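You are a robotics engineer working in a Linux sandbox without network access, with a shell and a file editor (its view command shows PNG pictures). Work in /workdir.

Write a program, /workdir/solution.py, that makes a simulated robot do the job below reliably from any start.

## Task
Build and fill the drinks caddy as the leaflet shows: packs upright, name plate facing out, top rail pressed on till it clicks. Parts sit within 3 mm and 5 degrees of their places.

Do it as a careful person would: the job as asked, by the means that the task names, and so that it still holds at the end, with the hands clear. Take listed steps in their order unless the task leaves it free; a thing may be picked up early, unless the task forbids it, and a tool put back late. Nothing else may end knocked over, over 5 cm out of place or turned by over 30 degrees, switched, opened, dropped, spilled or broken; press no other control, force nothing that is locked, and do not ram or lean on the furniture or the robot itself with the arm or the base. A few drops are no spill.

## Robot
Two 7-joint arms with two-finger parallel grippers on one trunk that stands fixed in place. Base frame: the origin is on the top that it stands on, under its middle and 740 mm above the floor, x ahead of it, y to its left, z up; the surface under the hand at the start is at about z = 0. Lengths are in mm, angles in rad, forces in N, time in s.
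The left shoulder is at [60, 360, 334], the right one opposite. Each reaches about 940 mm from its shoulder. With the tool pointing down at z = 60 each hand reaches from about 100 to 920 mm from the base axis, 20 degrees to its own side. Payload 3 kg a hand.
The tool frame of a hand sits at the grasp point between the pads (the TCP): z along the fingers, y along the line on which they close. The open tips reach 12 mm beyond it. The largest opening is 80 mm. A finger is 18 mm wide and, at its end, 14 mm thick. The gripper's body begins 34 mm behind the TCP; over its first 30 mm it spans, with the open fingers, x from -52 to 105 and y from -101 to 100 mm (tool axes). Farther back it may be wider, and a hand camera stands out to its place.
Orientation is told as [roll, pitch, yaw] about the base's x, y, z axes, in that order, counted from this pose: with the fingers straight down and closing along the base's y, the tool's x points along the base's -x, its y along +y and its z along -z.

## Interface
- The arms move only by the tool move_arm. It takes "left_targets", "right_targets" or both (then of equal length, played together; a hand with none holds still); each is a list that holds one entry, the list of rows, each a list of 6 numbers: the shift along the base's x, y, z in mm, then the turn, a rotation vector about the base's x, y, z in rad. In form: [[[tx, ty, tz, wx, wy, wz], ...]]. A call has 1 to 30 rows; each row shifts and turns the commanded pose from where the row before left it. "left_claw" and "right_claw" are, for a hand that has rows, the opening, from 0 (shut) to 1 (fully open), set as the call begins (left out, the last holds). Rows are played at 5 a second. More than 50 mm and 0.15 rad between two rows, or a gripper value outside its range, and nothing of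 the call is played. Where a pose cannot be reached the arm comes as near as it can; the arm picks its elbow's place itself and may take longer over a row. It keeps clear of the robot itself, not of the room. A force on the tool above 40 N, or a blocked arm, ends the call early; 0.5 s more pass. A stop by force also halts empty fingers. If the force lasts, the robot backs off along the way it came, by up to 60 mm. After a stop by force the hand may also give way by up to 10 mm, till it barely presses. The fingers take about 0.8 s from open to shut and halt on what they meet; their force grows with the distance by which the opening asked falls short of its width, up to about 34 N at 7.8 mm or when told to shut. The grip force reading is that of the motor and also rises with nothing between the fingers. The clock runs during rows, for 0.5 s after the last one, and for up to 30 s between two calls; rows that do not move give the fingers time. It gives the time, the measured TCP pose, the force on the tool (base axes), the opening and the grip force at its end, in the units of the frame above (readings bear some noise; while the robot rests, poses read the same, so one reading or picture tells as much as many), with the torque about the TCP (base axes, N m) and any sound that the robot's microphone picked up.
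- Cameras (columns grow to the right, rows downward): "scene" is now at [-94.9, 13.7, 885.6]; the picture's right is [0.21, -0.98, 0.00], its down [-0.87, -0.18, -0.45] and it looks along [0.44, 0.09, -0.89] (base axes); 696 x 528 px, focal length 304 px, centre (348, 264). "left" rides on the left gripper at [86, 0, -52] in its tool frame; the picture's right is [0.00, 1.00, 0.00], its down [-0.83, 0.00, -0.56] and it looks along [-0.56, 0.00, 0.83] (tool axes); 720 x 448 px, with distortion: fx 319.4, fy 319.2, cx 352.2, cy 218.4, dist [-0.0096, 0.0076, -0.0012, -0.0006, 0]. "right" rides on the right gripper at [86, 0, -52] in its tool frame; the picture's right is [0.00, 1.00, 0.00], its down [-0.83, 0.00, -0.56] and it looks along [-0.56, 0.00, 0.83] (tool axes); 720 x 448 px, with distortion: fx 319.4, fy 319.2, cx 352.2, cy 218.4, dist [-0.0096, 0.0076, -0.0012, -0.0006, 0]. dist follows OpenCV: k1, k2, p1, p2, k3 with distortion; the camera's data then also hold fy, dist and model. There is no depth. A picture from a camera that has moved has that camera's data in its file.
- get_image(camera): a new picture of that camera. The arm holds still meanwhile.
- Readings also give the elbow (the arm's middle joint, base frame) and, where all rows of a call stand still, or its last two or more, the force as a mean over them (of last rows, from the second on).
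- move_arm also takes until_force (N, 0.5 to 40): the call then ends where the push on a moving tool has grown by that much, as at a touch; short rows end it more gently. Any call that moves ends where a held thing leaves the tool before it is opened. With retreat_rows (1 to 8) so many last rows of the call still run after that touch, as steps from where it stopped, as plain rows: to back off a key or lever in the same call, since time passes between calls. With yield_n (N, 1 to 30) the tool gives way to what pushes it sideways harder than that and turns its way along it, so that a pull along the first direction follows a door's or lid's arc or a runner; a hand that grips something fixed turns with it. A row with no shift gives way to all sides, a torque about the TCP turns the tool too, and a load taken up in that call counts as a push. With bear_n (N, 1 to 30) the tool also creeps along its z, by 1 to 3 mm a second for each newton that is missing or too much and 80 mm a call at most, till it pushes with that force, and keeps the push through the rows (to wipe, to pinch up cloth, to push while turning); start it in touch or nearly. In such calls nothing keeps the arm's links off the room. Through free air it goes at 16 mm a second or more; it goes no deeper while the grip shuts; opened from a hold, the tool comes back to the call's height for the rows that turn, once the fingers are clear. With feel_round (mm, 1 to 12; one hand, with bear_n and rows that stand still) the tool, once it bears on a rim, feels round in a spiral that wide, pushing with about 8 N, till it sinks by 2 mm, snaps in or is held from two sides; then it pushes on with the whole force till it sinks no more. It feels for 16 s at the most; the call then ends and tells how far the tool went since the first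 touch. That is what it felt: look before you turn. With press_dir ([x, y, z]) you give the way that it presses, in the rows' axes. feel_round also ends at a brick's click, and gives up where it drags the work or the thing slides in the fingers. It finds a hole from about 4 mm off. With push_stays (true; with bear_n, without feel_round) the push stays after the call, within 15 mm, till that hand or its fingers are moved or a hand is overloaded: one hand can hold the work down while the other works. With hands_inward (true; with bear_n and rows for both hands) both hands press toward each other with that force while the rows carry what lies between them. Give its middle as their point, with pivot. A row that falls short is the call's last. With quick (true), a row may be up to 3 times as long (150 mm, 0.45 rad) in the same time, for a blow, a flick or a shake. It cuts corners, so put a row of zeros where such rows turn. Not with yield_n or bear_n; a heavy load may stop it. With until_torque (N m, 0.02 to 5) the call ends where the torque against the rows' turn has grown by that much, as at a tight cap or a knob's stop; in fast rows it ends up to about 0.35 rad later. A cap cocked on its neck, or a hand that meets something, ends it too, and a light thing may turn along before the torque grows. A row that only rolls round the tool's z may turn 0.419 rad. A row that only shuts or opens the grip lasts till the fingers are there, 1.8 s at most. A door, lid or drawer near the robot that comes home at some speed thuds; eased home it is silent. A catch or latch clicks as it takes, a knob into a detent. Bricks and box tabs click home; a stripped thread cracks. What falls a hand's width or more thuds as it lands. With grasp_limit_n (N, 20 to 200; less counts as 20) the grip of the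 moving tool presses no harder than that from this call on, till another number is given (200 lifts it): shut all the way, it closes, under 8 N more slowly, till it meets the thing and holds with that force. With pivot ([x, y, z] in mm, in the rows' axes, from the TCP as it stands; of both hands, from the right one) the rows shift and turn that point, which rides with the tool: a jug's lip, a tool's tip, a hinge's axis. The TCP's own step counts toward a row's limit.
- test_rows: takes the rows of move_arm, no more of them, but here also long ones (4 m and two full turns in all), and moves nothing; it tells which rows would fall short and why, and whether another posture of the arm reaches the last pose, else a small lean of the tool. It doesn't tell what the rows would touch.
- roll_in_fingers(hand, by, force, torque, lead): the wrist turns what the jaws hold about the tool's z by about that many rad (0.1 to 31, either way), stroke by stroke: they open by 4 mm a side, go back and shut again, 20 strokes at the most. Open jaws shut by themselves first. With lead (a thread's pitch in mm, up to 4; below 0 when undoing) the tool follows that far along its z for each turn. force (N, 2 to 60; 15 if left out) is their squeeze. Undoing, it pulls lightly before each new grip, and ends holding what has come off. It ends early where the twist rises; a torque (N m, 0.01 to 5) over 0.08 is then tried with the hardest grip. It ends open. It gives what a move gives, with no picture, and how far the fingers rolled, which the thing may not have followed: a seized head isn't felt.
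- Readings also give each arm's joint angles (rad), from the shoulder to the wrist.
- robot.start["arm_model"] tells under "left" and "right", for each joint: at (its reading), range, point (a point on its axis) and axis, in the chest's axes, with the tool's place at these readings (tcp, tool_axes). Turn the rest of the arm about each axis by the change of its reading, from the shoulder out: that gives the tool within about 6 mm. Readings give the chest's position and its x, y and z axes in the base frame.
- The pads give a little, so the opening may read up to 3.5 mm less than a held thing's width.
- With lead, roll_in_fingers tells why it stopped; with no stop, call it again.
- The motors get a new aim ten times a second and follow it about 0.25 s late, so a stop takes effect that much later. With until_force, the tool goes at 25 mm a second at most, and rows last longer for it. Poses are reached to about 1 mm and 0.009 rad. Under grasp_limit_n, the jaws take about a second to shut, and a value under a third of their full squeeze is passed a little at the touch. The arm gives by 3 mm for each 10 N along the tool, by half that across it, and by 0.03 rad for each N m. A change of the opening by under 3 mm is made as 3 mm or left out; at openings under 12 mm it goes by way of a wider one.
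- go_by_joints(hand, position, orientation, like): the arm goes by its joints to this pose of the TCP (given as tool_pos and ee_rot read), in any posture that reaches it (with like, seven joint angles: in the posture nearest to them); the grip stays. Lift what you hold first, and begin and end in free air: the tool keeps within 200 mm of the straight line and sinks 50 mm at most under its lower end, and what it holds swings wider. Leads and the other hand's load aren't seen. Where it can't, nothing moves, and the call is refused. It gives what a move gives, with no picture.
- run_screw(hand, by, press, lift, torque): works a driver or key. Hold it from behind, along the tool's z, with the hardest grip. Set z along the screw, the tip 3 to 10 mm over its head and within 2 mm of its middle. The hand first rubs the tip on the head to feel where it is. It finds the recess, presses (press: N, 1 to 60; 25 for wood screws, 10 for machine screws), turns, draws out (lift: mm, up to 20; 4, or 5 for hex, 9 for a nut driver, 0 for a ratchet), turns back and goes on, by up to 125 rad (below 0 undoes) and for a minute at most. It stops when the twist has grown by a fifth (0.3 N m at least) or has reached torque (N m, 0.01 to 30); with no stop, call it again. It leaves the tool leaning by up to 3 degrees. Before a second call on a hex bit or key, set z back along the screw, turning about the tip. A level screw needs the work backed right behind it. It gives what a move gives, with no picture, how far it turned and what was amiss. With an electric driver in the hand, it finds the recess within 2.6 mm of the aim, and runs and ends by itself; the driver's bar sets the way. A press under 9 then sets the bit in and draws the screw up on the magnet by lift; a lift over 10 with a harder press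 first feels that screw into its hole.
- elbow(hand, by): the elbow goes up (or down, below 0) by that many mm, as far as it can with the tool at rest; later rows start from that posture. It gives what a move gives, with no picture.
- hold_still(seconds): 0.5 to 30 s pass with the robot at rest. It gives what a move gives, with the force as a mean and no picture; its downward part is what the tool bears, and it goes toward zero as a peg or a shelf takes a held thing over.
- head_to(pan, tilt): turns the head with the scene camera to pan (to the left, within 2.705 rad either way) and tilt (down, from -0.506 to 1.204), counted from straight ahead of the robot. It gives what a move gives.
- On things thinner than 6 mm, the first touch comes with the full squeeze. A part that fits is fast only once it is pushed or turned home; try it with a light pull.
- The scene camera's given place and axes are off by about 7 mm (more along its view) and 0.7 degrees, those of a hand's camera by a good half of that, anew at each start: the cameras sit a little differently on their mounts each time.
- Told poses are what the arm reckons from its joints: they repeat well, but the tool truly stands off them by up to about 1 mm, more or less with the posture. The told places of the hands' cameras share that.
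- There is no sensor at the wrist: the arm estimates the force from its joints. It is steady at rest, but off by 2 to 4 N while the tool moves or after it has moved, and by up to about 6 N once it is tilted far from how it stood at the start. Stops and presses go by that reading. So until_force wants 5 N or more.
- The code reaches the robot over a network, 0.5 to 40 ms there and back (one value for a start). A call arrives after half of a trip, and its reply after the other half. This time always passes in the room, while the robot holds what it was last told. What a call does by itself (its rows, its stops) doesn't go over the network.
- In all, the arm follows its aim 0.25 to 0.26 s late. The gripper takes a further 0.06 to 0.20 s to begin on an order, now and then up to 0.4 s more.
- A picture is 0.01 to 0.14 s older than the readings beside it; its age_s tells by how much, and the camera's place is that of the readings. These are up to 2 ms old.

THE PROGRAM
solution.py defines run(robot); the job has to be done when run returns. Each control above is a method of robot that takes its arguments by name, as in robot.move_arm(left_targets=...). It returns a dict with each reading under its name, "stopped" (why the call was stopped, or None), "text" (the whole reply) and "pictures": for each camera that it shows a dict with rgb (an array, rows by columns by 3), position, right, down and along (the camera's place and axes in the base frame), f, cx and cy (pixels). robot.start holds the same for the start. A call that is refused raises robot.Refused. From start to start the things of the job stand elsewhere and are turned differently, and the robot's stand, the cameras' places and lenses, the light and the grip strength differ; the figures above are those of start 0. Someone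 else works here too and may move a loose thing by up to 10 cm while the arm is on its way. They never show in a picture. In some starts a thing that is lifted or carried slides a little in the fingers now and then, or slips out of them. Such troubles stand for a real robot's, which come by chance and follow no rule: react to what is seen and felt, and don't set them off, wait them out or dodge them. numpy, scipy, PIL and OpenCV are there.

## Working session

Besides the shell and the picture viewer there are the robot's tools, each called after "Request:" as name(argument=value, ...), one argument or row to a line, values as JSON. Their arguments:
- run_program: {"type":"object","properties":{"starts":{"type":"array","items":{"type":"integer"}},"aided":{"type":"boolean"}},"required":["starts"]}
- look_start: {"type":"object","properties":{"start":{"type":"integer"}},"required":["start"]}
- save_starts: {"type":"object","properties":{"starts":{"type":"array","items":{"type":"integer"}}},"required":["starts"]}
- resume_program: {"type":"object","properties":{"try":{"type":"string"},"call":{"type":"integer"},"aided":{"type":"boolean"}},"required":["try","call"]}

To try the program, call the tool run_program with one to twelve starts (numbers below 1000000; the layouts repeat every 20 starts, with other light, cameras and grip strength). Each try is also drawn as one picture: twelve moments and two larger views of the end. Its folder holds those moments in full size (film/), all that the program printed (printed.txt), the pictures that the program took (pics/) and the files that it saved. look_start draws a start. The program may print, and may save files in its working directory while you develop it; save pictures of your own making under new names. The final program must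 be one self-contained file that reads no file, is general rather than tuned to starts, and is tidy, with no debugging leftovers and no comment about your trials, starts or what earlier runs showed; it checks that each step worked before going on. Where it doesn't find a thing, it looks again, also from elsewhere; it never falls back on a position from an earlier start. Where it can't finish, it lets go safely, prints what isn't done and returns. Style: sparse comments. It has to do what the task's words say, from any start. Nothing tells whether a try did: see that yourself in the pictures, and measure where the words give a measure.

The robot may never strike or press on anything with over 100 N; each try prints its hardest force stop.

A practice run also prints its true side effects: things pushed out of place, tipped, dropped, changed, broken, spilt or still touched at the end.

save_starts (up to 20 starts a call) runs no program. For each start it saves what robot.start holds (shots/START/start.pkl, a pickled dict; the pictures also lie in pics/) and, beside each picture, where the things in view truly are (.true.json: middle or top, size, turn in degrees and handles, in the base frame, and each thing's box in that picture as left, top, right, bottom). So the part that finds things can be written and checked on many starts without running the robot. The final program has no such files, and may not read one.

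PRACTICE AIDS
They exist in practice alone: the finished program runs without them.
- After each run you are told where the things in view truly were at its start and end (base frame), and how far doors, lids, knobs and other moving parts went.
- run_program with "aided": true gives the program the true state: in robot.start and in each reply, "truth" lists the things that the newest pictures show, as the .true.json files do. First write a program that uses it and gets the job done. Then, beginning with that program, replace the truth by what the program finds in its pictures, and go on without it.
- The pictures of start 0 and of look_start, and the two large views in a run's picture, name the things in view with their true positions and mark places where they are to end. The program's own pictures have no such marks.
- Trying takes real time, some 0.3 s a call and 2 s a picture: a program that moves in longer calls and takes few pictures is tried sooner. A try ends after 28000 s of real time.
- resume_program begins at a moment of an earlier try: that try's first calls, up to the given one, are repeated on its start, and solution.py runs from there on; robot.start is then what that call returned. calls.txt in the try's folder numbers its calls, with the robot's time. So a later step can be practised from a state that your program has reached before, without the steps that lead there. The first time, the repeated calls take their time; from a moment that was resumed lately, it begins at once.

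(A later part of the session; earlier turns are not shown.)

```bash
cd /workdir && cat src/g_scene.py
```

```text
# ---------------------------------------------------------------- knowing where things are

# For each hand: where its camera looks (point, distance, yaw, tilt), and what it seeks in which part of the table.
LOOKS = {"left": (((400, 520, 0), 370, 0, 0.6), ((340, 480, 30), 290, 1.0, 0.45), ((380, 200, 0), 400, -0.6, 0.6),
                  ((300, 140, 0), 370, -1.0, 0.45)),
         "right": (((450, -400, 0), 400, 0, 0.6), ((420, -330, 20), 320, 1.6, 0.1), ((380, -170, 20), 320, 3.0, 0.1),
                   ((450, -120, 0), 400, 0, 0.6), ((400, -130, 20), 300, 0, 0.1), ((400, -100, 20), 320, -1.2, 0.1),
                   ((330, 60, 0), 400, 0.6, 0.6))}
KIT = {"left": (("long side", SIDE, 2), ("middle wall", MIDDLE, 1), ("top rail", RAIL, 1)),
       "right": (("divider", DIVIDER, 5), ("pack", PACK, 8), ("name plate", PLATE, 1))}
ZONES = {"left": ((150, 520), (250, 660)), "right": ((180, 620), (-520, 150)), "base": ((150, 420), (-30, 330))}
SEEN, FOUND, PRINTED = 0.5, 0.6, 0.09


class Scene(Cell):
    def __init__(self, robot):
        super().__init__(robot)
        self.base, self.leaflet = Thing("base", BASE, None), Thing("leaflet", LEAFLET, None)
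        self.overviews = {}

    def screens(self, *apart):
        held = {arm.held: (Shape(arm.held.shape.boxes + GROW * 2), arm.T @ inv(arm.grasp))
                for arm in self.arms.values() if arm.held}
        return [held.get(thing, (thing.shape, thing.T)) for thing in self.things + self.racks
                if thing not in apart and not thing.lost]

    def looks_of(self, thing):
        """The shape to know a thing by: the base counts with what has been built on it."""
        parts = [(part.shape, part.home) for part in self.things if part.home is not None and part.shape is not PACK]
        return built_shape(parts) if thing is self.base else thing.shape

    def loose(self, shape=None):
        return [thing for thing in self.things if thing.home is None and thing not in (self.base, self.leaflet)
                and shape in (None, thing.shape)]

    def holder(self, thing):
        return next((arm for arm in self.arms.values() if arm.held is thing), None)

    def watcher(self, at):
        """The arm to look at a place with: the nearer one, unless it holds something."""
        arm = self.arms["left" if at[1] > 220 else "right"]
        return self.other(arm) if arm.held else arm

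    def move_base(self, T):
        self.base.T = T
        for thing in self.things:
            if thing.home is not None:
                thing.T = T @ thing.home

    def look_round(self, arm, at, count, distance=240):
        poses = [arm.viewpoint(at, distance, yaw, tilt) for yaw in np.arange(12) * PI / 6 for tilt in (0.7, 0.35, 0)]
        return [self.view(arm, T) for T in self.varied(arm, poses, count)]

    def glance(self, arm, thing):
        """A picture of a thing from aside, at the least turn of the hand."""
        yaw = np.arctan2(-arm.T[1, 0], -arm.T[0, 0])
        for turn in (0.7, 1.4, 2.2, 0):
            poses = [arm.viewpoint(thing.middle, 230, yaw + way * turn, tilt) for way in (-1, 1) for tilt in (0, 0.35)]
            for T in self.usable(arm, poses, 20, 2)[:1]:
                return [self.view(arm, T)]
        return [arm.look()]

    def survey(self):
        for arm in self.arms.values():
            known = list(self.things)
            for swing in (0, 0.35, -0.35):
                self.things = list(known)
                try:
                    self.take_stock(arm, swing)
                    break
                except Trouble as trouble:
                    print("Looking again:", trouble)
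            else:
                raise Trouble("not all parts were found")
        self.outlines = self.trays()
        self.racks = [Thing("rack", RACKS[thing.shape], thing.T) for thing in self.things if thing.shape in RACKS]

    def take_stock(self, arm, swing):
        poses = [arm.viewpoint(at, distance, yaw + swing, tilt) for at, distance, yaw, tilt in LOOKS[arm.side]]
        views = [self.view(arm, T) for T in poses if self.usable(arm, [T], 10, 10)]
        self.find_base(arm, views)
        self.overviews[arm.side] = views
        if len(self.overviews) == 2:
            self.find_leaflet(sum(self.overviews.values(), []))
        for name, shape, count in KIT[arm.side]:
            if shape is PACK:
                found = search(views, PACK, ZONES[arm.side], count + 4, (0, TRAY_TOP), PACK_RESTS, self.screens())
                things = self.name_packs(views, found, list(TINTS))
            else:
                found = search(views, racked_shape(shape), ZONES[arm.side], count + 1, (TRAY_TOP,), STANDING, self.screens())
                things = [Thing(name, shape, T) for score, T in found[:count] if score > FOUND]
            if len(things) < count:
                raise Trouble("a %s is missing" % name)
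            self.things += things

    def find_base(self, arm, views):
        """Finds the base, and from it how this hand's camera sits."""
        def merit(T):
            return sum(sorted(support([view], BASE, snap([view], BASE, T, (16, 16, 12, 0, 0, 0.04))) for view in views)[-2:])

        base = self.base
        base.T = max(candidates(views, BASE, 0, ZONES["base"], 6, step=2.5) + [base.T] * (base in self.things), key=merit)
        close = self.look_round(arm, base.middle, 5)
        calibrate(arm, views + close, base)
        base.T = max((base.T, base.T @ ABOUT_FACE), key=lambda T: support(close, SLOT, T))
        if len(close) < 3 or support(close, BASE, base.T) < 0.6:
            raise Trouble("the base is not clear to see")
        arm.recentre(pad_offset(views + close, arm.width))
        arm.doubt = 0
        if base not in self.things:
            self.things.append(base)

    def find_leaflet(self, views):
        found = [fit(views, LEAFLET, snap(views, LEAFLET, leaning(LEAFLET_X, y), (14, 25, 3, 0, 0, 0.05)),
                     (8, 8, 2, 0.005, 0.01, 0.03)) for y in range(10, 330, 40)]
        self.leaflet.T = max(found, key=lambda T: support(views, LEAFLET, T))
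        if support(views, LEAFLET, self.leaflet.T) < SEEN:
            raise Trouble("the leaflet is not clear to see")
        self.things.append(self.leaflet)

    def name_packs(self, views, found, flavours):
        """Picks the packs of these flavours from found poses, by their colours: all of them or none."""
        screens, found = self.screens(), [(score, T) for score, T in found if score > SEEN]
        others = [screens + [(PACK, U) for score, U in found if score > 0.6 and not overlaps(PACK, T, [(PACK, U)], 6)] for _, T in found]
        tints = [tint_of(views, T, hiding) for (_, T), hiding in zip(found, others)]
        cost = np.array([[(norm(tint - TINTS[flavour]) / 0.3) ** 2 + (0.8 - score) * 4
                          for tint, (score, _) in zip(tints, found)] for flavour in flavours])
        rows, columns = linear_sum_assignment(cost)
        if len(rows) < len(flavours) or cost[rows, columns].max() > 1.3:
            return []
        packs = []
        for flavour, k in zip(flavours, columns):
            T = found[k][1] if found[k][1][2, 2] > -0.7 else found[k][1] @ head_down(PACK)
            wrong_way = uprightness(views, T, others[k]) < (-0.5 if T[2, 2] > 0.7 else 0)
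            packs.append(Thing(flavour, PACK, T @ head_down(PACK) if wrong_way else T))
        return packs

    def spot(self, views, thing, reach=5.0):
        """Corrects the pose of a resting thing from new pictures; tells whether they show it there."""
        shape, screens, prior = self.looks_of(thing), self.screens(thing), levelled(thing.shape, thing.T)
        turn, axes = reach * 1.6 / np.max(shape.hi - shape.lo), rot(EZ * yaw_of(prior))
        along = 0.6 if shape is DIVIDER else reach  # its dark ends are too faint to go by
        T = snap(views, shape, prior, (along, reach, 1.2, 0, 0, turn), screens, axes)
        T = fit(views, shape, T, (along / 2, reach / 2, 1, 0.003, 0.003, turn), screens, prior=prior, axes=axes)
        if support(views, shape, T, screens, 1) < SEEN:
            return False
        if thing is self.base:
            self.move_base(flat(*T[:3, 3], yaw_of(T)))
        else:
            thing.T = T
        return True

    def leans(self, views, wall):
        """Whether the pictures show a long side tipped against a rim of its groove."""
        screens = self.screens(wall)
        poses = [fit(views, SIDE, wall.T @ pose(R=rot(EX * lean)), (1, 1, 0.7, 0.02, 0.003, 0.005), screens, axes=wall.T[:3, :3])
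                 for lean in (0, -0.17, 0.17)]
        upright, *tipped = (support(views, SIDE, T, screens, 1) for T in poses)
        return max(tipped) > max(upright + 0.15, SEEN)

    def find_lost(self):
        for _ in range(6):
            for thing in [thing for thing in self.things if thing.lost][:1]:
                self.find_again(thing)

    def find_again(self, thing):
        """Seeks a thing that is no longer where it was, near there first, and notes neighbours that have moved too."""
        thing.lost, at, score = True, thing.middle * (1, 1, 0), 0
        arm, seek = self.watcher(at), self.seek_base if thing is self.base else self.seek
        near = 70 + np.max(thing.shape.hi - thing.shape.lo) / 2 + 50 * (thing.shape in (BASE, PACK))
        for distance, reach in ((270, near), (400, 300)):
            views = self.look_round(arm, at + 15 * EZ, 5, distance)
            if thing is not self.base and norm(self.base.middle - at) < 150:
                self.spot(views, self.base)
            for other in self.loose():
                if not other.lost and not self.holder(other) and norm((other.middle - at)[:2]) < 100:
                    other.lost = support(views, other.shape, other.T, self.screens(other), 1) < 0.35
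            score = max(score, seek(views, thing, [around(x, reach) for x in at[:2]]))
            if score > FOUND + 0.1:
                break
        if score < FOUND:
            raise Trouble("the %s is not to be found" % thing.name)
        thing.lost = False

    def seek_base(self, views, base, region):
        scored = [(0, base.T)]
        for T in [base.T, *candidates(views, BASE, 0, region, 4, step=2)]:
            self.move_base(T if T[:3, 0] @ scored[0][1][:3, 0] > 0 else T @ ABOUT_FACE)
            if self.spot(views, base, 8):
                scored.append((support(views, self.looks_of(base), base.T, self.screens(base), 1) + 0.1, base.T))
        score, T = max(scored, key=lambda item: item[0])
        self.move_base(T)
        return score

    def seek(self, views, thing, region):
        """Notes the likeliest pose of a thing in a region; tells how well the pictures bear that out."""
        shape, screens = thing.shape, self.screens()
        found = search(views, shape, region, 3, FLOORS, PACK_RESTS if shape is PACK else PART_RESTS, screens)
        found += [(score, T) for score, T in [polish(views, shape, thing.T, screens, True)] if not overlaps(shape, T, screens, 4)]
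        if len(views) > 2:
            slanted = search_fallen(views, shape, region, screens, [(tray.shape, tray.T) for tray in self.outlines])
            found += [(score - 0.02, T) for score, T in slanted[:4]]
        if shape is PACK:
            found = [(1, pack.T) for pack in self.name_packs(views, found, [thing.name])]
        score, T = max(found, key=lambda item: item[0], default=(0, None))
        if score > FOUND:
            thing.T = T @ head_down(PLATE) if shape is PLATE and T[2, 2] < -0.7 else T
        return score

    def read_plate(self, plate):
        """Turns the name plate's axes so that its print stands upright on the face toward -y, as far as pictures tell."""
        def merit(T, side):
            eye, face = apply(T, arm.mount[:3, 3]), apply(plate.T, [(x, 2.2 * side, z) for x in (-30, 0, 30) for z in (10, 24)])
            if any(hidden(apply(inv(at), eye), apply(inv(at), face), shape.boxes).sum() > 1 for shape, at in self.screens(plate)):
                return 0
            return side * plate.T[:3, 1] @ (eye - plate.middle) / norm(eye - plate.middle)

        arm, marks = self.watcher(plate.middle), {}
        poses = self.usable(arm, [arm.viewpoint(plate.middle, distance, yaw, tilt) for distance in (220, 270)
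                                  for yaw in np.arange(16) * PI / 8 for tilt in (-0.2, 0, 0.15, 0.3)], 15)
        for side in sorted((-1, 1), key=lambda side: side * plate.T[0, 1]):
            for T in [T for T in sorted(poses, key=lambda T: -round(5 * merit(T, side)))[:2] if merit(T, side) > 0.25]:
                views = [self.view(arm, T)]
                if not self.spot(views, plate):
                    plate.lost = True
                    raise Trouble("it is no longer there")
                mark = lettering(views, plate.T, side, self.screens(plate))
                if mark:
                    marks[side] = mark
                    break
            if max(marks.get(side, [0])) > PRINTED:
                break
        if marks:
            side = max(marks, key=lambda side: max(marks[side]))
            if len(marks) == 1 and max(marks[side]) < PRINTED:
                side = -side
            elif marks[side][1] > max(marks[side][0], PRINTED):
                plate.T = plate.T @ head_down(PLATE)
            if side > 0:
                plate.T = plate.T @ ABOUT_FACE

    def trays(self):
        """The two trays, placed by the parts that stand in their racks."""
        trays = []
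        for racked, ahead in ((self.loose(MIDDLE), -35), (self.loose(DIVIDER) + self.loose(PLATE), 65.5)):
            yaw = np.median([yaw_of(thing.T) % PI for thing in racked]) - PI / 2
            local = np.median([thing.T[:3, 3] @ rot(EZ * yaw) for thing in racked], 0)
            trays.append(Thing("tray", TRAY, flat(0, 0, 0, yaw) @ flat(local[0] + ahead, local[1], 0)))
        return trays

    def bare_spots(self, shared):
        """Points of the table with nothing round them, which one hand reaches easily, or both if shared."""
        spots = np.array([(x, y, 0) for x in range(380, 670, 47) for y in range(-600, -90, 50)], float)
        costs = np.array([arm.postures([pose(spot + 78 * EZ, DOWN) for spot in spots])[1] for arm in self.arms.values()])
        easy = (costs.max(0) if shared else costs.min(0)) < 1.5
        needed = np.array([box((-40, 40), (-40, 40), (3, 110)), box((-75, 75), (-100, 100), (110, 260))])
        room = separations(solids(needed, [pose(spot) for spot in spots]), self.obstacles(floor=False), 20).reshape(-1, 2).min(1)
        return sorted(spots[easy & (room > 10)], key=lambda spot: -spot[1])[:8]
```

```bash
cd /workdir && cat src/h_handling.py
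```

```text
# ---------------------------------------------------------------- choosing grips

# Where along a standing part the pads may go, how far below its top, and where along a lying one.
GRIPS = {PLATE: ((0, 16, 32), (7, 3), (0, 25)), SIDE: ((0, 28, 84), (8, 5), (0, 28, 84, 118)),
         MIDDLE: ((0, 28, 56), (10,), (0, 28, 56, 118)), DIVIDER: ((ROW_Y,), (4.5,), (ROW_Y,)),
         RAIL: ((0, 25), (7.5,), (0, 40, 60)), PACK: ((0,), (10, 5), (0, 16, 32))}
TILTS = (0, -0.2, 0.2, -0.38, 0.38, -0.6, 0.6, -0.8, 0.8)
OPEN_BY, LET_GO_BY, TIP = 12.0, 3.0, 12.6
# How far above its place a part is when the pictures for aiming are taken.
AIMING_HEIGHTS = {PLATE: (110, 17), SIDE: (130, 17), MIDDLE: (130, 17), DIVIDER: (70,), PACK: (92,), RAIL: (55,)}

Grip = namedtuple("Grip", "cost arm grasp width spare goal", defaults=[OPEN_BY, None])


def upward(T):
    """The axis of a resting thing that points most nearly up, in its own axes."""
    k = np.abs(T[2, :3]).argmax()
    return np.eye(3)[k] * np.sign(T[2, k])


@functools.lru_cache(maxsize=None)
def grasps(shape, up):
    """The ways to take a part from its side `up`, with the hand's body and its camera clear of the part."""
    up, (lo, hi) = np.array(up), body_of(shape)
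    size, (offsets, depths, lying) = hi - lo, GRIPS[shape]
    bites, tilts = [(depth, 0) for depth in (depths if up[2] else (11, 6, 2))], TILTS
    if up[1] and shape is not PACK:
        # A fallen part is pinched by its edges with the fingertips, askew where the hand cannot share its slant.
        bites = [(overlap + size[2] / 2 * abs(skew) - TIP, skew) for overlap in (14, 9, 5.4, 3)
                 for skew in (0, -0.15, 0.15, -0.3, 0.3) if overlap + size[2] * abs(skew) < 20]
        tilts = TILTS[:5]
    offsets = sorted({x * side for x in (offsets if up[2] else lying) for side in (-1, 1)}, key=lambda x: (abs(x), x))
    found, body, height = [], solids(shape.boxes, np.eye(4)), size @ np.abs(up)
    for across in np.eye(3)[(up == 0) & (size < 60)]:
        along = np.cross(across, up)
        for x, (depth, skew), yaw, tilt in itertools.product(offsets, bites, (0, PI), tilts):
            axes = np.c_[along, across, up] @ rot(EX * skew)
            grasp = pose((lo + hi) / 2, axes) @ pose((x, 0, height / 2 - depth), pointing(yaw, tilt))
            if abs(x) + 8 < size @ np.abs(along) / 2 and separation(solids(np.vstack([HAND, LENS]), grasp), body) > 1:
                cost = abs(x) / 25 + 0.1 * (bites[0][0] - depth) + 10 * abs(skew) + abs(across[0] * up[2])
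                # Close before a low camera, the rail hides the caddy.
                cost += 25 * max(0.1 - tilt, 0) * (shape is RAIL and up[2] > 0)
                found.append((cost + abs(up[0]) * (3 * across[2] + size[0] / 50), grasp, size @ np.abs(axes[:, 1])))
    return found


def by_edges(grasp):
    return abs(grasp[2, 1]) > 0.5


def grips_from(arm, shape, up):
    return [Grip(cost, arm, grasp, width) for cost, grasp, width in grasps(shape, tuple(up))]


def effort(arm, poses, *lifts):
    """How awkward it is to hold each tool pose, and to rise from it by each of the lifts."""
    costs = [arm.postures(poses + np.outer((0, 0, up, 0), (0, 0, 0, 1)))[1] for up in (0, *lifts)]
    return np.max(costs, 0) + 2 * np.arccos(-poses[:, 2, 2].clip(-1, 1)) ** 2


def cheapest(grips, limit=30):
    return sorted((grip for grip in grips if grip.cost < limit), key=lambda grip: grip.cost)


def beside(grip, others):
    """Those of the other grips for which the hand that has this grip leaves room."""
    if not others:
        return []
    poses = np.array([[other.grasp, other.grasp @ pose(-EZ * HOVER)] for other in others])
    theirs = np.vstack([hand(pair, other.width + OPEN_BY) for pair, other in zip(poses, others)])
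    own = hand([grip.grasp, grip.grasp @ pose(-EZ * HOVER)], grip.width + OPEN_BY)
    room = separations(theirs, own, 25).reshape(len(others), -1).min(1)
    return [other._replace(cost=other.cost + (25 - free) / 10) for other, free in zip(others, room) if free > 8]


class Planner(Scene):
    def parts(self):
        return [thing for thing in self.loose() if thing.shape is not PACK]

    def movable(self, thing, fixed):
        """The loose things that can be got out of a thing's way: packs, and parts of its own kind."""
        return [other for other in self.loose() if other.shape in (PACK, thing.shape) and not other.lost
                and other is not thing and other not in fixed]

    def picks(self, thing, arm, fixed=()):
        """The grips with which an arm reaches a resting thing."""
        def room(grip):
            return separation(hand(shifted(thing.T @ grip.grasp, 2 * EZ), grip.width + grip.spare), obstacles, 8)

        obstacles = self.obstacles([thing, *self.movable(thing, fixed)])
        grips = [grip if room(grip) > 2 else grip._replace(spare=5, cost=grip.cost + 3)
                 for grip in grips_from(arm, thing.shape, upward(thing.T))]
        grips = [grip for grip in grips if room(grip) >= 1]
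        if not grips:
            return []
        poses, free = thing.T @ np.array([grip.grasp for grip in grips]), np.array([room(grip) for grip in grips])
        cost = effort(arm, poses, HOVER, 60) + (8 - free) / 5 + (arm.side in self.parked)
        for missed in thing.missed:
            cost += [2 * (norm(gap(missed.grasp, grip.grasp)[:3]) < 8) + 2 * (missed.arm is arm)
                     + 4 * (missed.arm is arm and np.allclose(missed.grasp, grip.grasp)) for grip in grips]
        grips = cheapest([grip._replace(cost=grip.cost + more) for grip, more in zip(grips, cost)], 50)
        # Of pinches that differ only in depth and skew, the best will do.
        return cheapest({tuple(grip.grasp[0].round(2)) if by_edges(grip.grasp) else k: grip for k, grip in enumerate(grips[::-1])}.values(), 50)

    def deliveries(self, thing, grips, goals):
        """One arm's grips, each with every goal that it reaches."""
        pairs = [grip._replace(goal=goal) for grip in grips for goal in goals if (goal @ grip.grasp)[2, 2] < -0.3][:3000]
        if not pairs:
            return []
        height = AIMING_HEIGHTS[thing.shape][0]
        cost = effort(pairs[0].arm, np.array([grip.goal @ grip.grasp for grip in pairs]), height / 2, height)
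        return cheapest([grip._replace(cost=grip.cost + more) for grip, more in zip(pairs, cost)], 60)

    def least_blocked(self, thing, grips, taking, fixed=(), leeway=0):
        """The grips that have only movable things in their way, and the fewest of those; each with these things."""
        loose = self.movable(thing, fixed)
        bodies, obstacles = [solids(other.boxes, other.T) for other in loose], self.obstacles([thing, *loose])
        found = []
        for grip, early in itertools.product(grips[:500], (0, 8, 16) if thing.shape is DIVIDER else (0,)):
            swept = []
            if taking:
                swept.append(hand([shifted(thing.T @ grip.grasp, EZ * z) for z in (2, HOVER, 100)], grip.width + grip.spare))
            if grip.goal is not None:
                heights = (early + leeway, HOVER, 100 - leeway)
                swept.append(hand([shifted(grip.goal @ grip.grasp, EZ * z) for z in heights], grip.width + LET_GO_BY))
            if separation(np.vstack(swept), obstacles, 4) < 0.5:
                continue
            if grip.goal is not None:
                swept.append(solids(thing.shape.boxes, shifted(grip.goal, EZ * 20)))
            blocking = [other for other, body in zip(loose, bodies) if separation(np.vstack(swept), body, 4) < 3.5]
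            found.append((grip._replace(cost=grip.cost + 0.4 * early), blocking))
            if sum(not blocking for _, blocking in found) == 30:
                break
        fewest = min((len(blocking) for _, blocking in found), default=0)
        return sorted((item for item in found if len(item[1]) == fewest), key=lambda item: item[0].cost)

    def last_grips(self, thing, arm, goals, fixed=()):
        """The grips that an arm could be given in the air to take the thing to one of the goals."""
        grips = self.deliveries(thing, grips_from(arm, thing.shape, EZ), goals)
        grips = {grip.grasp.tobytes(): grip for grip in grips[::-1]}.values()
        return self.least_blocked(thing, cheapest(grips), False, fixed)

    def free_last_grips(self, thing, arm, goals):
        return [grip for grip, blocking in self.last_grips(thing, arm, goals) if not blocking]

    def relays(self, thing, own, back):
        """The other hand's grips beside this one that leave room for one of the grips to take the thing back with."""
        sides = [grip for up in (EZ, -EZ, EX, -EX) for grip in grips_from(self.other(own.arm), thing.shape, up)]
        return (grip for grip in cheapest(beside(own, sides)) if not back or beside(grip, back))

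    def choose(self, thing, goals, fixed=()):
        """The grip to take a thing with, and the packs that have to make way; without a goal if it has to change hands."""
        picks = {arm: self.picks(thing, arm, fixed) for arm in self.arms.values()}
        direct = cheapest([grip for grips in picks.values() for grip in self.deliveries(thing, grips, goals)], 60)
        options = self.least_blocked(thing, direct, True, fixed)[:1]
        if not options or options[0][1] or options[0][0].cost > 6:
            for arm, grips in picks.items():
                last = self.last_grips(thing, self.other(arm), goals, fixed)
                best = np.inf
                for grip, blocking in self.least_blocked(thing, grips, True, fixed) if last else ():
                    for onward in cheapest(beside(grip, [other for other, _ in last if grip.cost + other.cost < best]))[:1]:
                        best = min(best, grip.cost + onward.cost)
                        options.append((grip._replace(cost=grip.cost + onward.cost + 4), blocking + last[0][1]))
        if not options and thing.shape is not PACK:
            able = [arm for arm in picks if self.last_grips(thing, arm, goals, fixed)]
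            for arm, grips in picks.items() if able else ():
                back = self.free_last_grips(thing, arm, goals)
                options += itertools.islice(((grip._replace(cost=grip.cost + (15 if arm in able else 22)), blocking)
                                             for grip, blocking in self.least_blocked(thing, grips, True, fixed)
                                             if any(self.relays(thing, grip, back))), 1)
        return min(options, key=lambda option: option[0].cost + 6 * len(option[1]), default=(None, None))


# ---------------------------------------------------------------- taking, passing and setting down

class Handler(Planner):
    def fetch(self, thing, goals, waiting=()):
        """Takes the thing so that it can go to one of goals(), after setting aside the packs in the way; gives the arm."""
        for _ in range(12):
            self.find_lost()
            grip, blocking = self.choose(thing, goals(), [*waiting, *self.parts()])
            if grip is None:
                return None
            if blocking:
                self.set_aside(blocking[0], (*waiting, thing))
            elif self.take(thing, grip):
                return grip.arm
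        raise Trouble("it could not be taken")

    def take(self, thing, grip):
        arm, before = grip.arm, thing.T
        thing.missed.append(grip)
        self.travel(arm, shifted(thing.T @ grip.grasp, EZ * HOVER), grip.width + grip.spare)
        thing.lost = not self.spot([arm.look()], thing)
        if thing.lost or norm(gap(before, thing.T)[:2]) > 4:
            thing.missed.pop()
            return False
        if not self.close_on(thing, grip, EZ):
            thing.lost = not self.spot([arm.look()], thing)
            return False
        thing.missed = []
        if arm.follow(line(arm.aim, shifted(arm.aim, EZ * 12), 4) + [shifted(arm.aim, EZ * HOVER)]):
            raise Trouble("it is stuck")
        return True

    def fingertip(self, arms, thing, moves):
        """An arm and a tool pose that put the shut fingers on a thing's top, with room to go on by each of the moves."""
        lo, hi = body_of(thing.shape)
        top = apply(thing.T, (lo + hi) / 2) + EZ * (TIP + ((hi - lo) / 2 / np.maximum(np.abs(thing.T[2, :3]), 1e-3)).min())
        poses = np.array([pose(top, pointing(yaw_of(thing.T) + k * PI / 4, tilt)) for k in range(8) for tilt in TILTS[:7]])
        ways = np.array([[shifted(T, move) for move in moves] for T in poses])
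        room = separations(hand(ways, 0), self.obstacles([thing]), 6).reshape(len(poses), -1).min(1)
        options = [(cost - free / 2, arm, T) for arm in arms for T, free, cost in
                   zip(poses, room, np.maximum(effort(arm, ways[:, 0], HOVER), effort(arm, ways[:, -1], HOVER))) if cost < 10 and free > -1]
        return min(options, key=lambda option: option[0], default=(None,) * 3)[1:]

    def settled(self, thing, T, obstacles):
        """Where a thing would lie level if it were left at T, or None if it would lie aslant."""
        for floor in FLOORS:
            rest = laid(thing.shape, T, floor)
            if separation(solids(thing.shape.boxes, shifted(rest, 1.5 * EZ)), obstacles, 1) > 0:
                below = flat(*apply(rest, (thing.shape.lo + thing.shape.hi) / 2)[:2], floor)
                return rest if separation(solids(np.array([box((-3, 3), (-3, 3), (-2, 0))]), below), obstacles, 1) < 0 else None

    def drag(self, thing, goals):
        """Slides a thing that no grip suits to where one will, with the fingertips bearing on it, or else makes room round it."""
        start, obstacles = thing.T, self.obstacles([thing])
        long = (thing.shape.hi - thing.shape.lo).argmax()
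        axes = rot(EZ * np.arctan2(start[1, long], start[0, long]))
        moves = [axes @ (a, b, 0) for a in (0, -60, 60, -120, 120) for b in (0, -18, 18, -36, 36, -54, 54, -80, 80)]
        ends = [(move, self.settled(thing, shifted(start, move), obstacles)) for move in moves[1:]]
        for move, end in sorted(ends, key=lambda item: norm(item[0]) + 50 * (item[1] is None)):
            way = np.linspace(0 * move, move, 9)
            room = [separation(solids(thing.shape.boxes, shifted(start, step + 2.5 * EZ)), obstacles, 1) for step in way]
            arm, T = self.fingertip(self.arms.values(), thing, way - 2 * EZ) if min(room) > room[0] - 2 else (None, None)
            thing.T = shifted(start, move) if end is None else end
            suits = arm and self.choose(thing, goals, self.parts())[0]
            thing.T = start
            if suits:
                self.travel(arm, shifted(T, EZ * HOVER), 0)
                arm.follow(line(shifted(T, 24 * EZ), shifted(T, -8 * EZ), 3), until_force=7)
                arm.shift(move, 5, bear_n=8, press_dir=[0, 0, -1], until_force=22)
                arm.aim, thing.T, thing.lost = arm.T, shifted(start, move) if end is None else end, True
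                return self.withdraw(arm)
        near = [pack for pack in self.loose(PACK) if not pack.lost and 0 < norm(pack.middle - thing.middle) < 150]
        if thing.shape is PACK or not near:
            raise Trouble("no grip suits the %s" % thing.name)
        self.set_aside(min(near, key=lambda pack: norm(pack.middle - thing.middle)), [thing])

    def close_on(self, thing, grip, away):
        """Comes in from the direction `away` and grips; tells whether that worked."""
        arm, target = grip.arm, thing.T @ grip.grasp
        for start, end in ((22, 12), (12, 0)):
            lag = gap(arm.T, arm.aim) * (end == 0)
            way = [nudged(shifted(target, away * d), lag) for d in (start, end)]
            if arm.follow(way[:end > 0] + line(*way, 4), until_force=10):
                arm.shift(away * 0.8)
                break
        if norm(gap(arm.T, target)[:3]) < 3.5:
            arm.rows([STILL], 0)
            if max(grip.width - 4.5, 0.5) < arm.width < grip.width + 2:
                miss = gap(np.eye(4), inv(target) @ arm.T) * (1, 0, 1, 0, 1, 0)
                arm.held, arm.grasp = thing, grip.grasp @ nudged(np.eye(4), miss)
                arm.span, arm.opening, arm.inspected = arm.width, grip.width, False
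                return True
            arm.rows([STILL], grip.width + grip.spare)
        self.withdraw(arm, away)
        return False

    def withdraw(self, arm, away=EZ):
        arm.shift(away * HOVER, 20, rest=2)

    def let_go(self, arm, by, away=EZ):
        thing, arm.held = arm.held, None
        thing.T = arm.T @ inv(arm.grasp)
        arm.rows([STILL], arm.opening + by)
        self.withdraw(arm, away)

    def feel_grasp(self, arm, view):
        """Measures in a picture how the load sits between the fingers; tells how well that is borne out."""
        shape, axes = arm.held.shape, view.tool[:3, :3]
        start, spans, sigmas = view.tool @ inv(arm.grasp), (1.8, 2, 0.6, 0, 0, 0), (1.5, 1.5, 0.7, 0.003, 0.008, 0.01)
        if by_edges(arm.grasp):
            spans, sigmas = (2, 2, 3, 0.2, 0.06, 0), (1.5, 1.5, 2, 0.1, 0.04, 0.01)
        elif shape is DIVIDER:
            spans, sigmas = (0, *spans[1:]), (0.2, *sigmas[1:])
        T = fit([view], shape, snap([view], shape, start, spans, axes=axes), sigmas, prior=start, axes=axes)
        arm.grasp = inv(T) @ view.tool
        return support([view], shape, T, swell=2)

    def has_slid(self, arm, least=SEEN, view=None):
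        """Whether a picture casts doubt on how the load sits; right after an inspection that takes more."""
        inspected, arm.inspected = arm.inspected, False
        return self.feel_grasp(arm, view or arm.look()) < least - 0.25 * inspected

    def inspect(self, arm):
        """Shows the load to the other hand's camera from the side, to find how it has slid."""
        other, shape = self.other(arm), arm.held.shape
        angles = np.array(list(itertools.product((-1, 1), (0, 0.3), (-0.35, 0, 0.35), np.arange(4) * PI / 2)))
        relative = np.array([pose((0, 0, 25), rot(EX * side * (PI / 2 + lean)) @ rot(EY * swing) @ rot(EZ * roll)) @ pose(-EZ * 250)
                             for side, lean, swing, roll in angles]) @ inv(other.mount)
        here, k = self.meeting(arm, relative, 3 * angles[:, 1] + 6 * np.abs(angles[:, 2]))
        if here is None:
            raise Trouble("it cannot be shown to the other hand")
        self.travel(arm, here)
        view = self.view(other, here @ relative[k])
        screens, axes = [(Shape(np.vstack([HAND, finger_boxes(arm.width)])), arm.T)], arm.T[:3, :3]
        random = np.random.default_rng(0)
        slides = random.normal(size=(60000, 6)) * (9, 1, 10, 0, 0.8, 0) * random.random((60000, 1)) ** 0.5
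        sway = np.kron(np.eye(2), arm.grasp[:3, :3] ** 2) @ (3, 0.5, 3, 0, 0.05, 0)
        poses = hunt([view], [ridges(view.rgb)], shape, arm.T @ twisted(np.eye(4), slides) @ inv(arm.grasp), sway, 8)
        poses = [fit([view], shape, T, (3, 0.8, 3, 0.006, 0.05, 0.006), screens, axes=axes) for T in poses]
        T = max(poses, key=lambda T: support([view], shape, T, screens, 1))
        if support([view], shape, T, screens, 1) < SEEN:
            raise Trouble("it is not clear to see between the fingers")
        change = gap(inv(arm.grasp), inv(arm.T) @ T) * (1, 0, 1, 0, 1, 0)
        arm.grasp, arm.inspected = inv(nudged(inv(arm.grasp), change)), True
        self.feel_grasp(arm, arm.look())
        self.park(other)

    def passing(self, giver, goals):
        """Where to offer the load, and the other hand's grip: one that suits the goals, or one from which it can come back."""
        thing, taker, own = giver.held, self.other(giver), Grip(0, giver, giver.grasp, giver.opening)
        for options in (lambda: beside(own, self.free_last_grips(thing, taker, goals)),
                        lambda: list(itertools.islice(self.relays(thing, own, self.free_last_grips(thing, giver, goals)), 60))):
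            grips = options()
            if grips:
                here, k = self.meeting(giver, [inv(giver.grasp) @ grip.grasp for grip in grips], [grip.cost for grip in grips])
                if here is not None:
                    return here, grips[k]
        raise Trouble("the hands cannot meet")

    def hand_over(self, giver, goals):
        thing, taker = giver.held, self.other(giver)
        here, grip = self.passing(giver, goals)
        self.travel(giver, here)
        if self.has_slid(giver):
            return self.inspect(giver)
        thing.T = giver.T @ inv(giver.grasp)
        self.travel(taker, thing.T @ grip.grasp @ pose(-EZ * HOVER), grip.width + OPEN_BY)
        views, screens = [taker.look()], [(Shape(np.vstack([HAND, finger_boxes(giver.width)])), giver.T)]
        found = snap(views, thing.shape, thing.T, (4, 4, 3, 0, 0, 0), screens, taker.T[:3, :3])
        thing.T = fit(views, thing.shape, found, (2.5, 2.5, 1.5, 0.012, 0.012, 0.012), screens, prior=thing.T, axes=taker.T[:3, :3])
        if support(views, thing.shape, thing.T, screens, 2) < SEEN or not self.close_on(thing, grip, -taker.T[:3, 2]):
            return self.inspect(giver)
        self.let_go(giver, OPEN_BY, -giver.T[:3, 2])
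        self.park(giver)

    def ready(self, thing, goals, leeway=0):
        """The grip and goal with which the held thing can come within leeway above a goal, after changing hands if need be."""
        for _ in range(6):
            arm = self.holder(thing)
            grips = self.deliveries(thing, [Grip(0, arm, arm.grasp, arm.opening)], goals)
            for grip, _ in self.least_blocked(thing, grips, False, leeway=leeway)[:1]:
                return grip
            self.hand_over(arm, goals)
        raise Trouble("it cannot be held as it has to be")

    def spots_for(self, shape, up=EZ, shared=False):
        """Poses for a shape on the bare table, with its side `up` on top and room for a hand across its wide faces."""
        rest = laid(shape, pose(R=Rotation.align_vectors([EZ], [up])[0].as_matrix()) @ pose(-(shape.lo + shape.hi) / 2), 0)
        spots = [flat(*spot, yaw) for spot in self.bare_spots(shared) for yaw in np.arange(8) * PI / 4]
        needed = np.array([box((-75, 75), (-105, 105), (105, 260)), box(around(0, shape.hi[0] + 15), (-20, 20), (8, 105))])
        room = separations(solids(needed, spots), self.obstacles(), 10).reshape(-1, 2).min(1)
        return [spot @ rest for spot, free in zip(spots, room) if free > 5]

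    def set_aside(self, pack, waiting=()):
        """Stands a pack on a bare spot, or else lays it there as it lies."""
        for up, shared in ((EZ, True), (EZ, False), (upward(pack.T), False)):
            if self.fetch(pack, lambda: self.spots_for(PACK, up, shared), waiting):
                return self.set_down(pack, self.spots_for(PACK, up, shared))
        self.drag(pack, self.spots_for(PACK, upward(pack.T)))

    def set_down(self, thing, goals):
        for _ in range(3):
            grip = self.ready(thing, goals)
            arm, goal = grip.arm, grip.goal
            self.travel(arm, shifted(goal, EZ * 25) @ arm.grasp)
            if not self.has_slid(arm):
                break
            self.inspect(arm)
        else:
            raise Trouble("it does not stay put between the fingers")
        above, below = (shifted(goal, EZ * z) @ arm.grasp for z in (5, -4))
        arm.follow(line(arm.aim, above, 5, 0.05) + line(above, below, 1.5), until_force=7)
        self.let_go(arm, 20)
        thing.T = pose(thing.T[:3, 3] * (1, 1, 0) + goal[2, 3] * EZ, goal[:3, :3])
        thing.lost = not self.spot([arm.look()], thing, 7)

    def lay_down(self, arm):
        """Puts a part on the bare table as it is held, or else on what lies below it."""
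        thing, T = arm.held, arm.T @ inv(arm.grasp)
        corners = apply(T, np.where(CORNERS > 0, thing.shape.hi, thing.shape.lo))
        foot = np.r_[corners.mean(0)[:2], corners[:, 2].min()]
        poses = [flat(*spot[:2], HOVER, yaw) @ shifted(arm.T, -foot) for spot in self.bare_spots(False) for yaw in np.arange(8) * PI / 4]
        for pose_above in self.usable(arm, poses, 20, 6)[:1] if poses else ():
            self.travel(arm, pose_above)
        arm.shift(-EZ * (arm.T[2, 3] - TIP / 2), 4, until_force=7)
        self.let_go(arm, 20)
        thing.lost = True

    def empty_hands(self):
        for arm in self.arms.values():
            if arm.held:
                try:
                    self.set_down(arm.held, self.spots_for(arm.held.shape))
                except Trouble as trouble:
                    print("Trying again:", trouble)
        for arm in self.arms.values():
            if arm.held:
                self.lay_down(arm)
```

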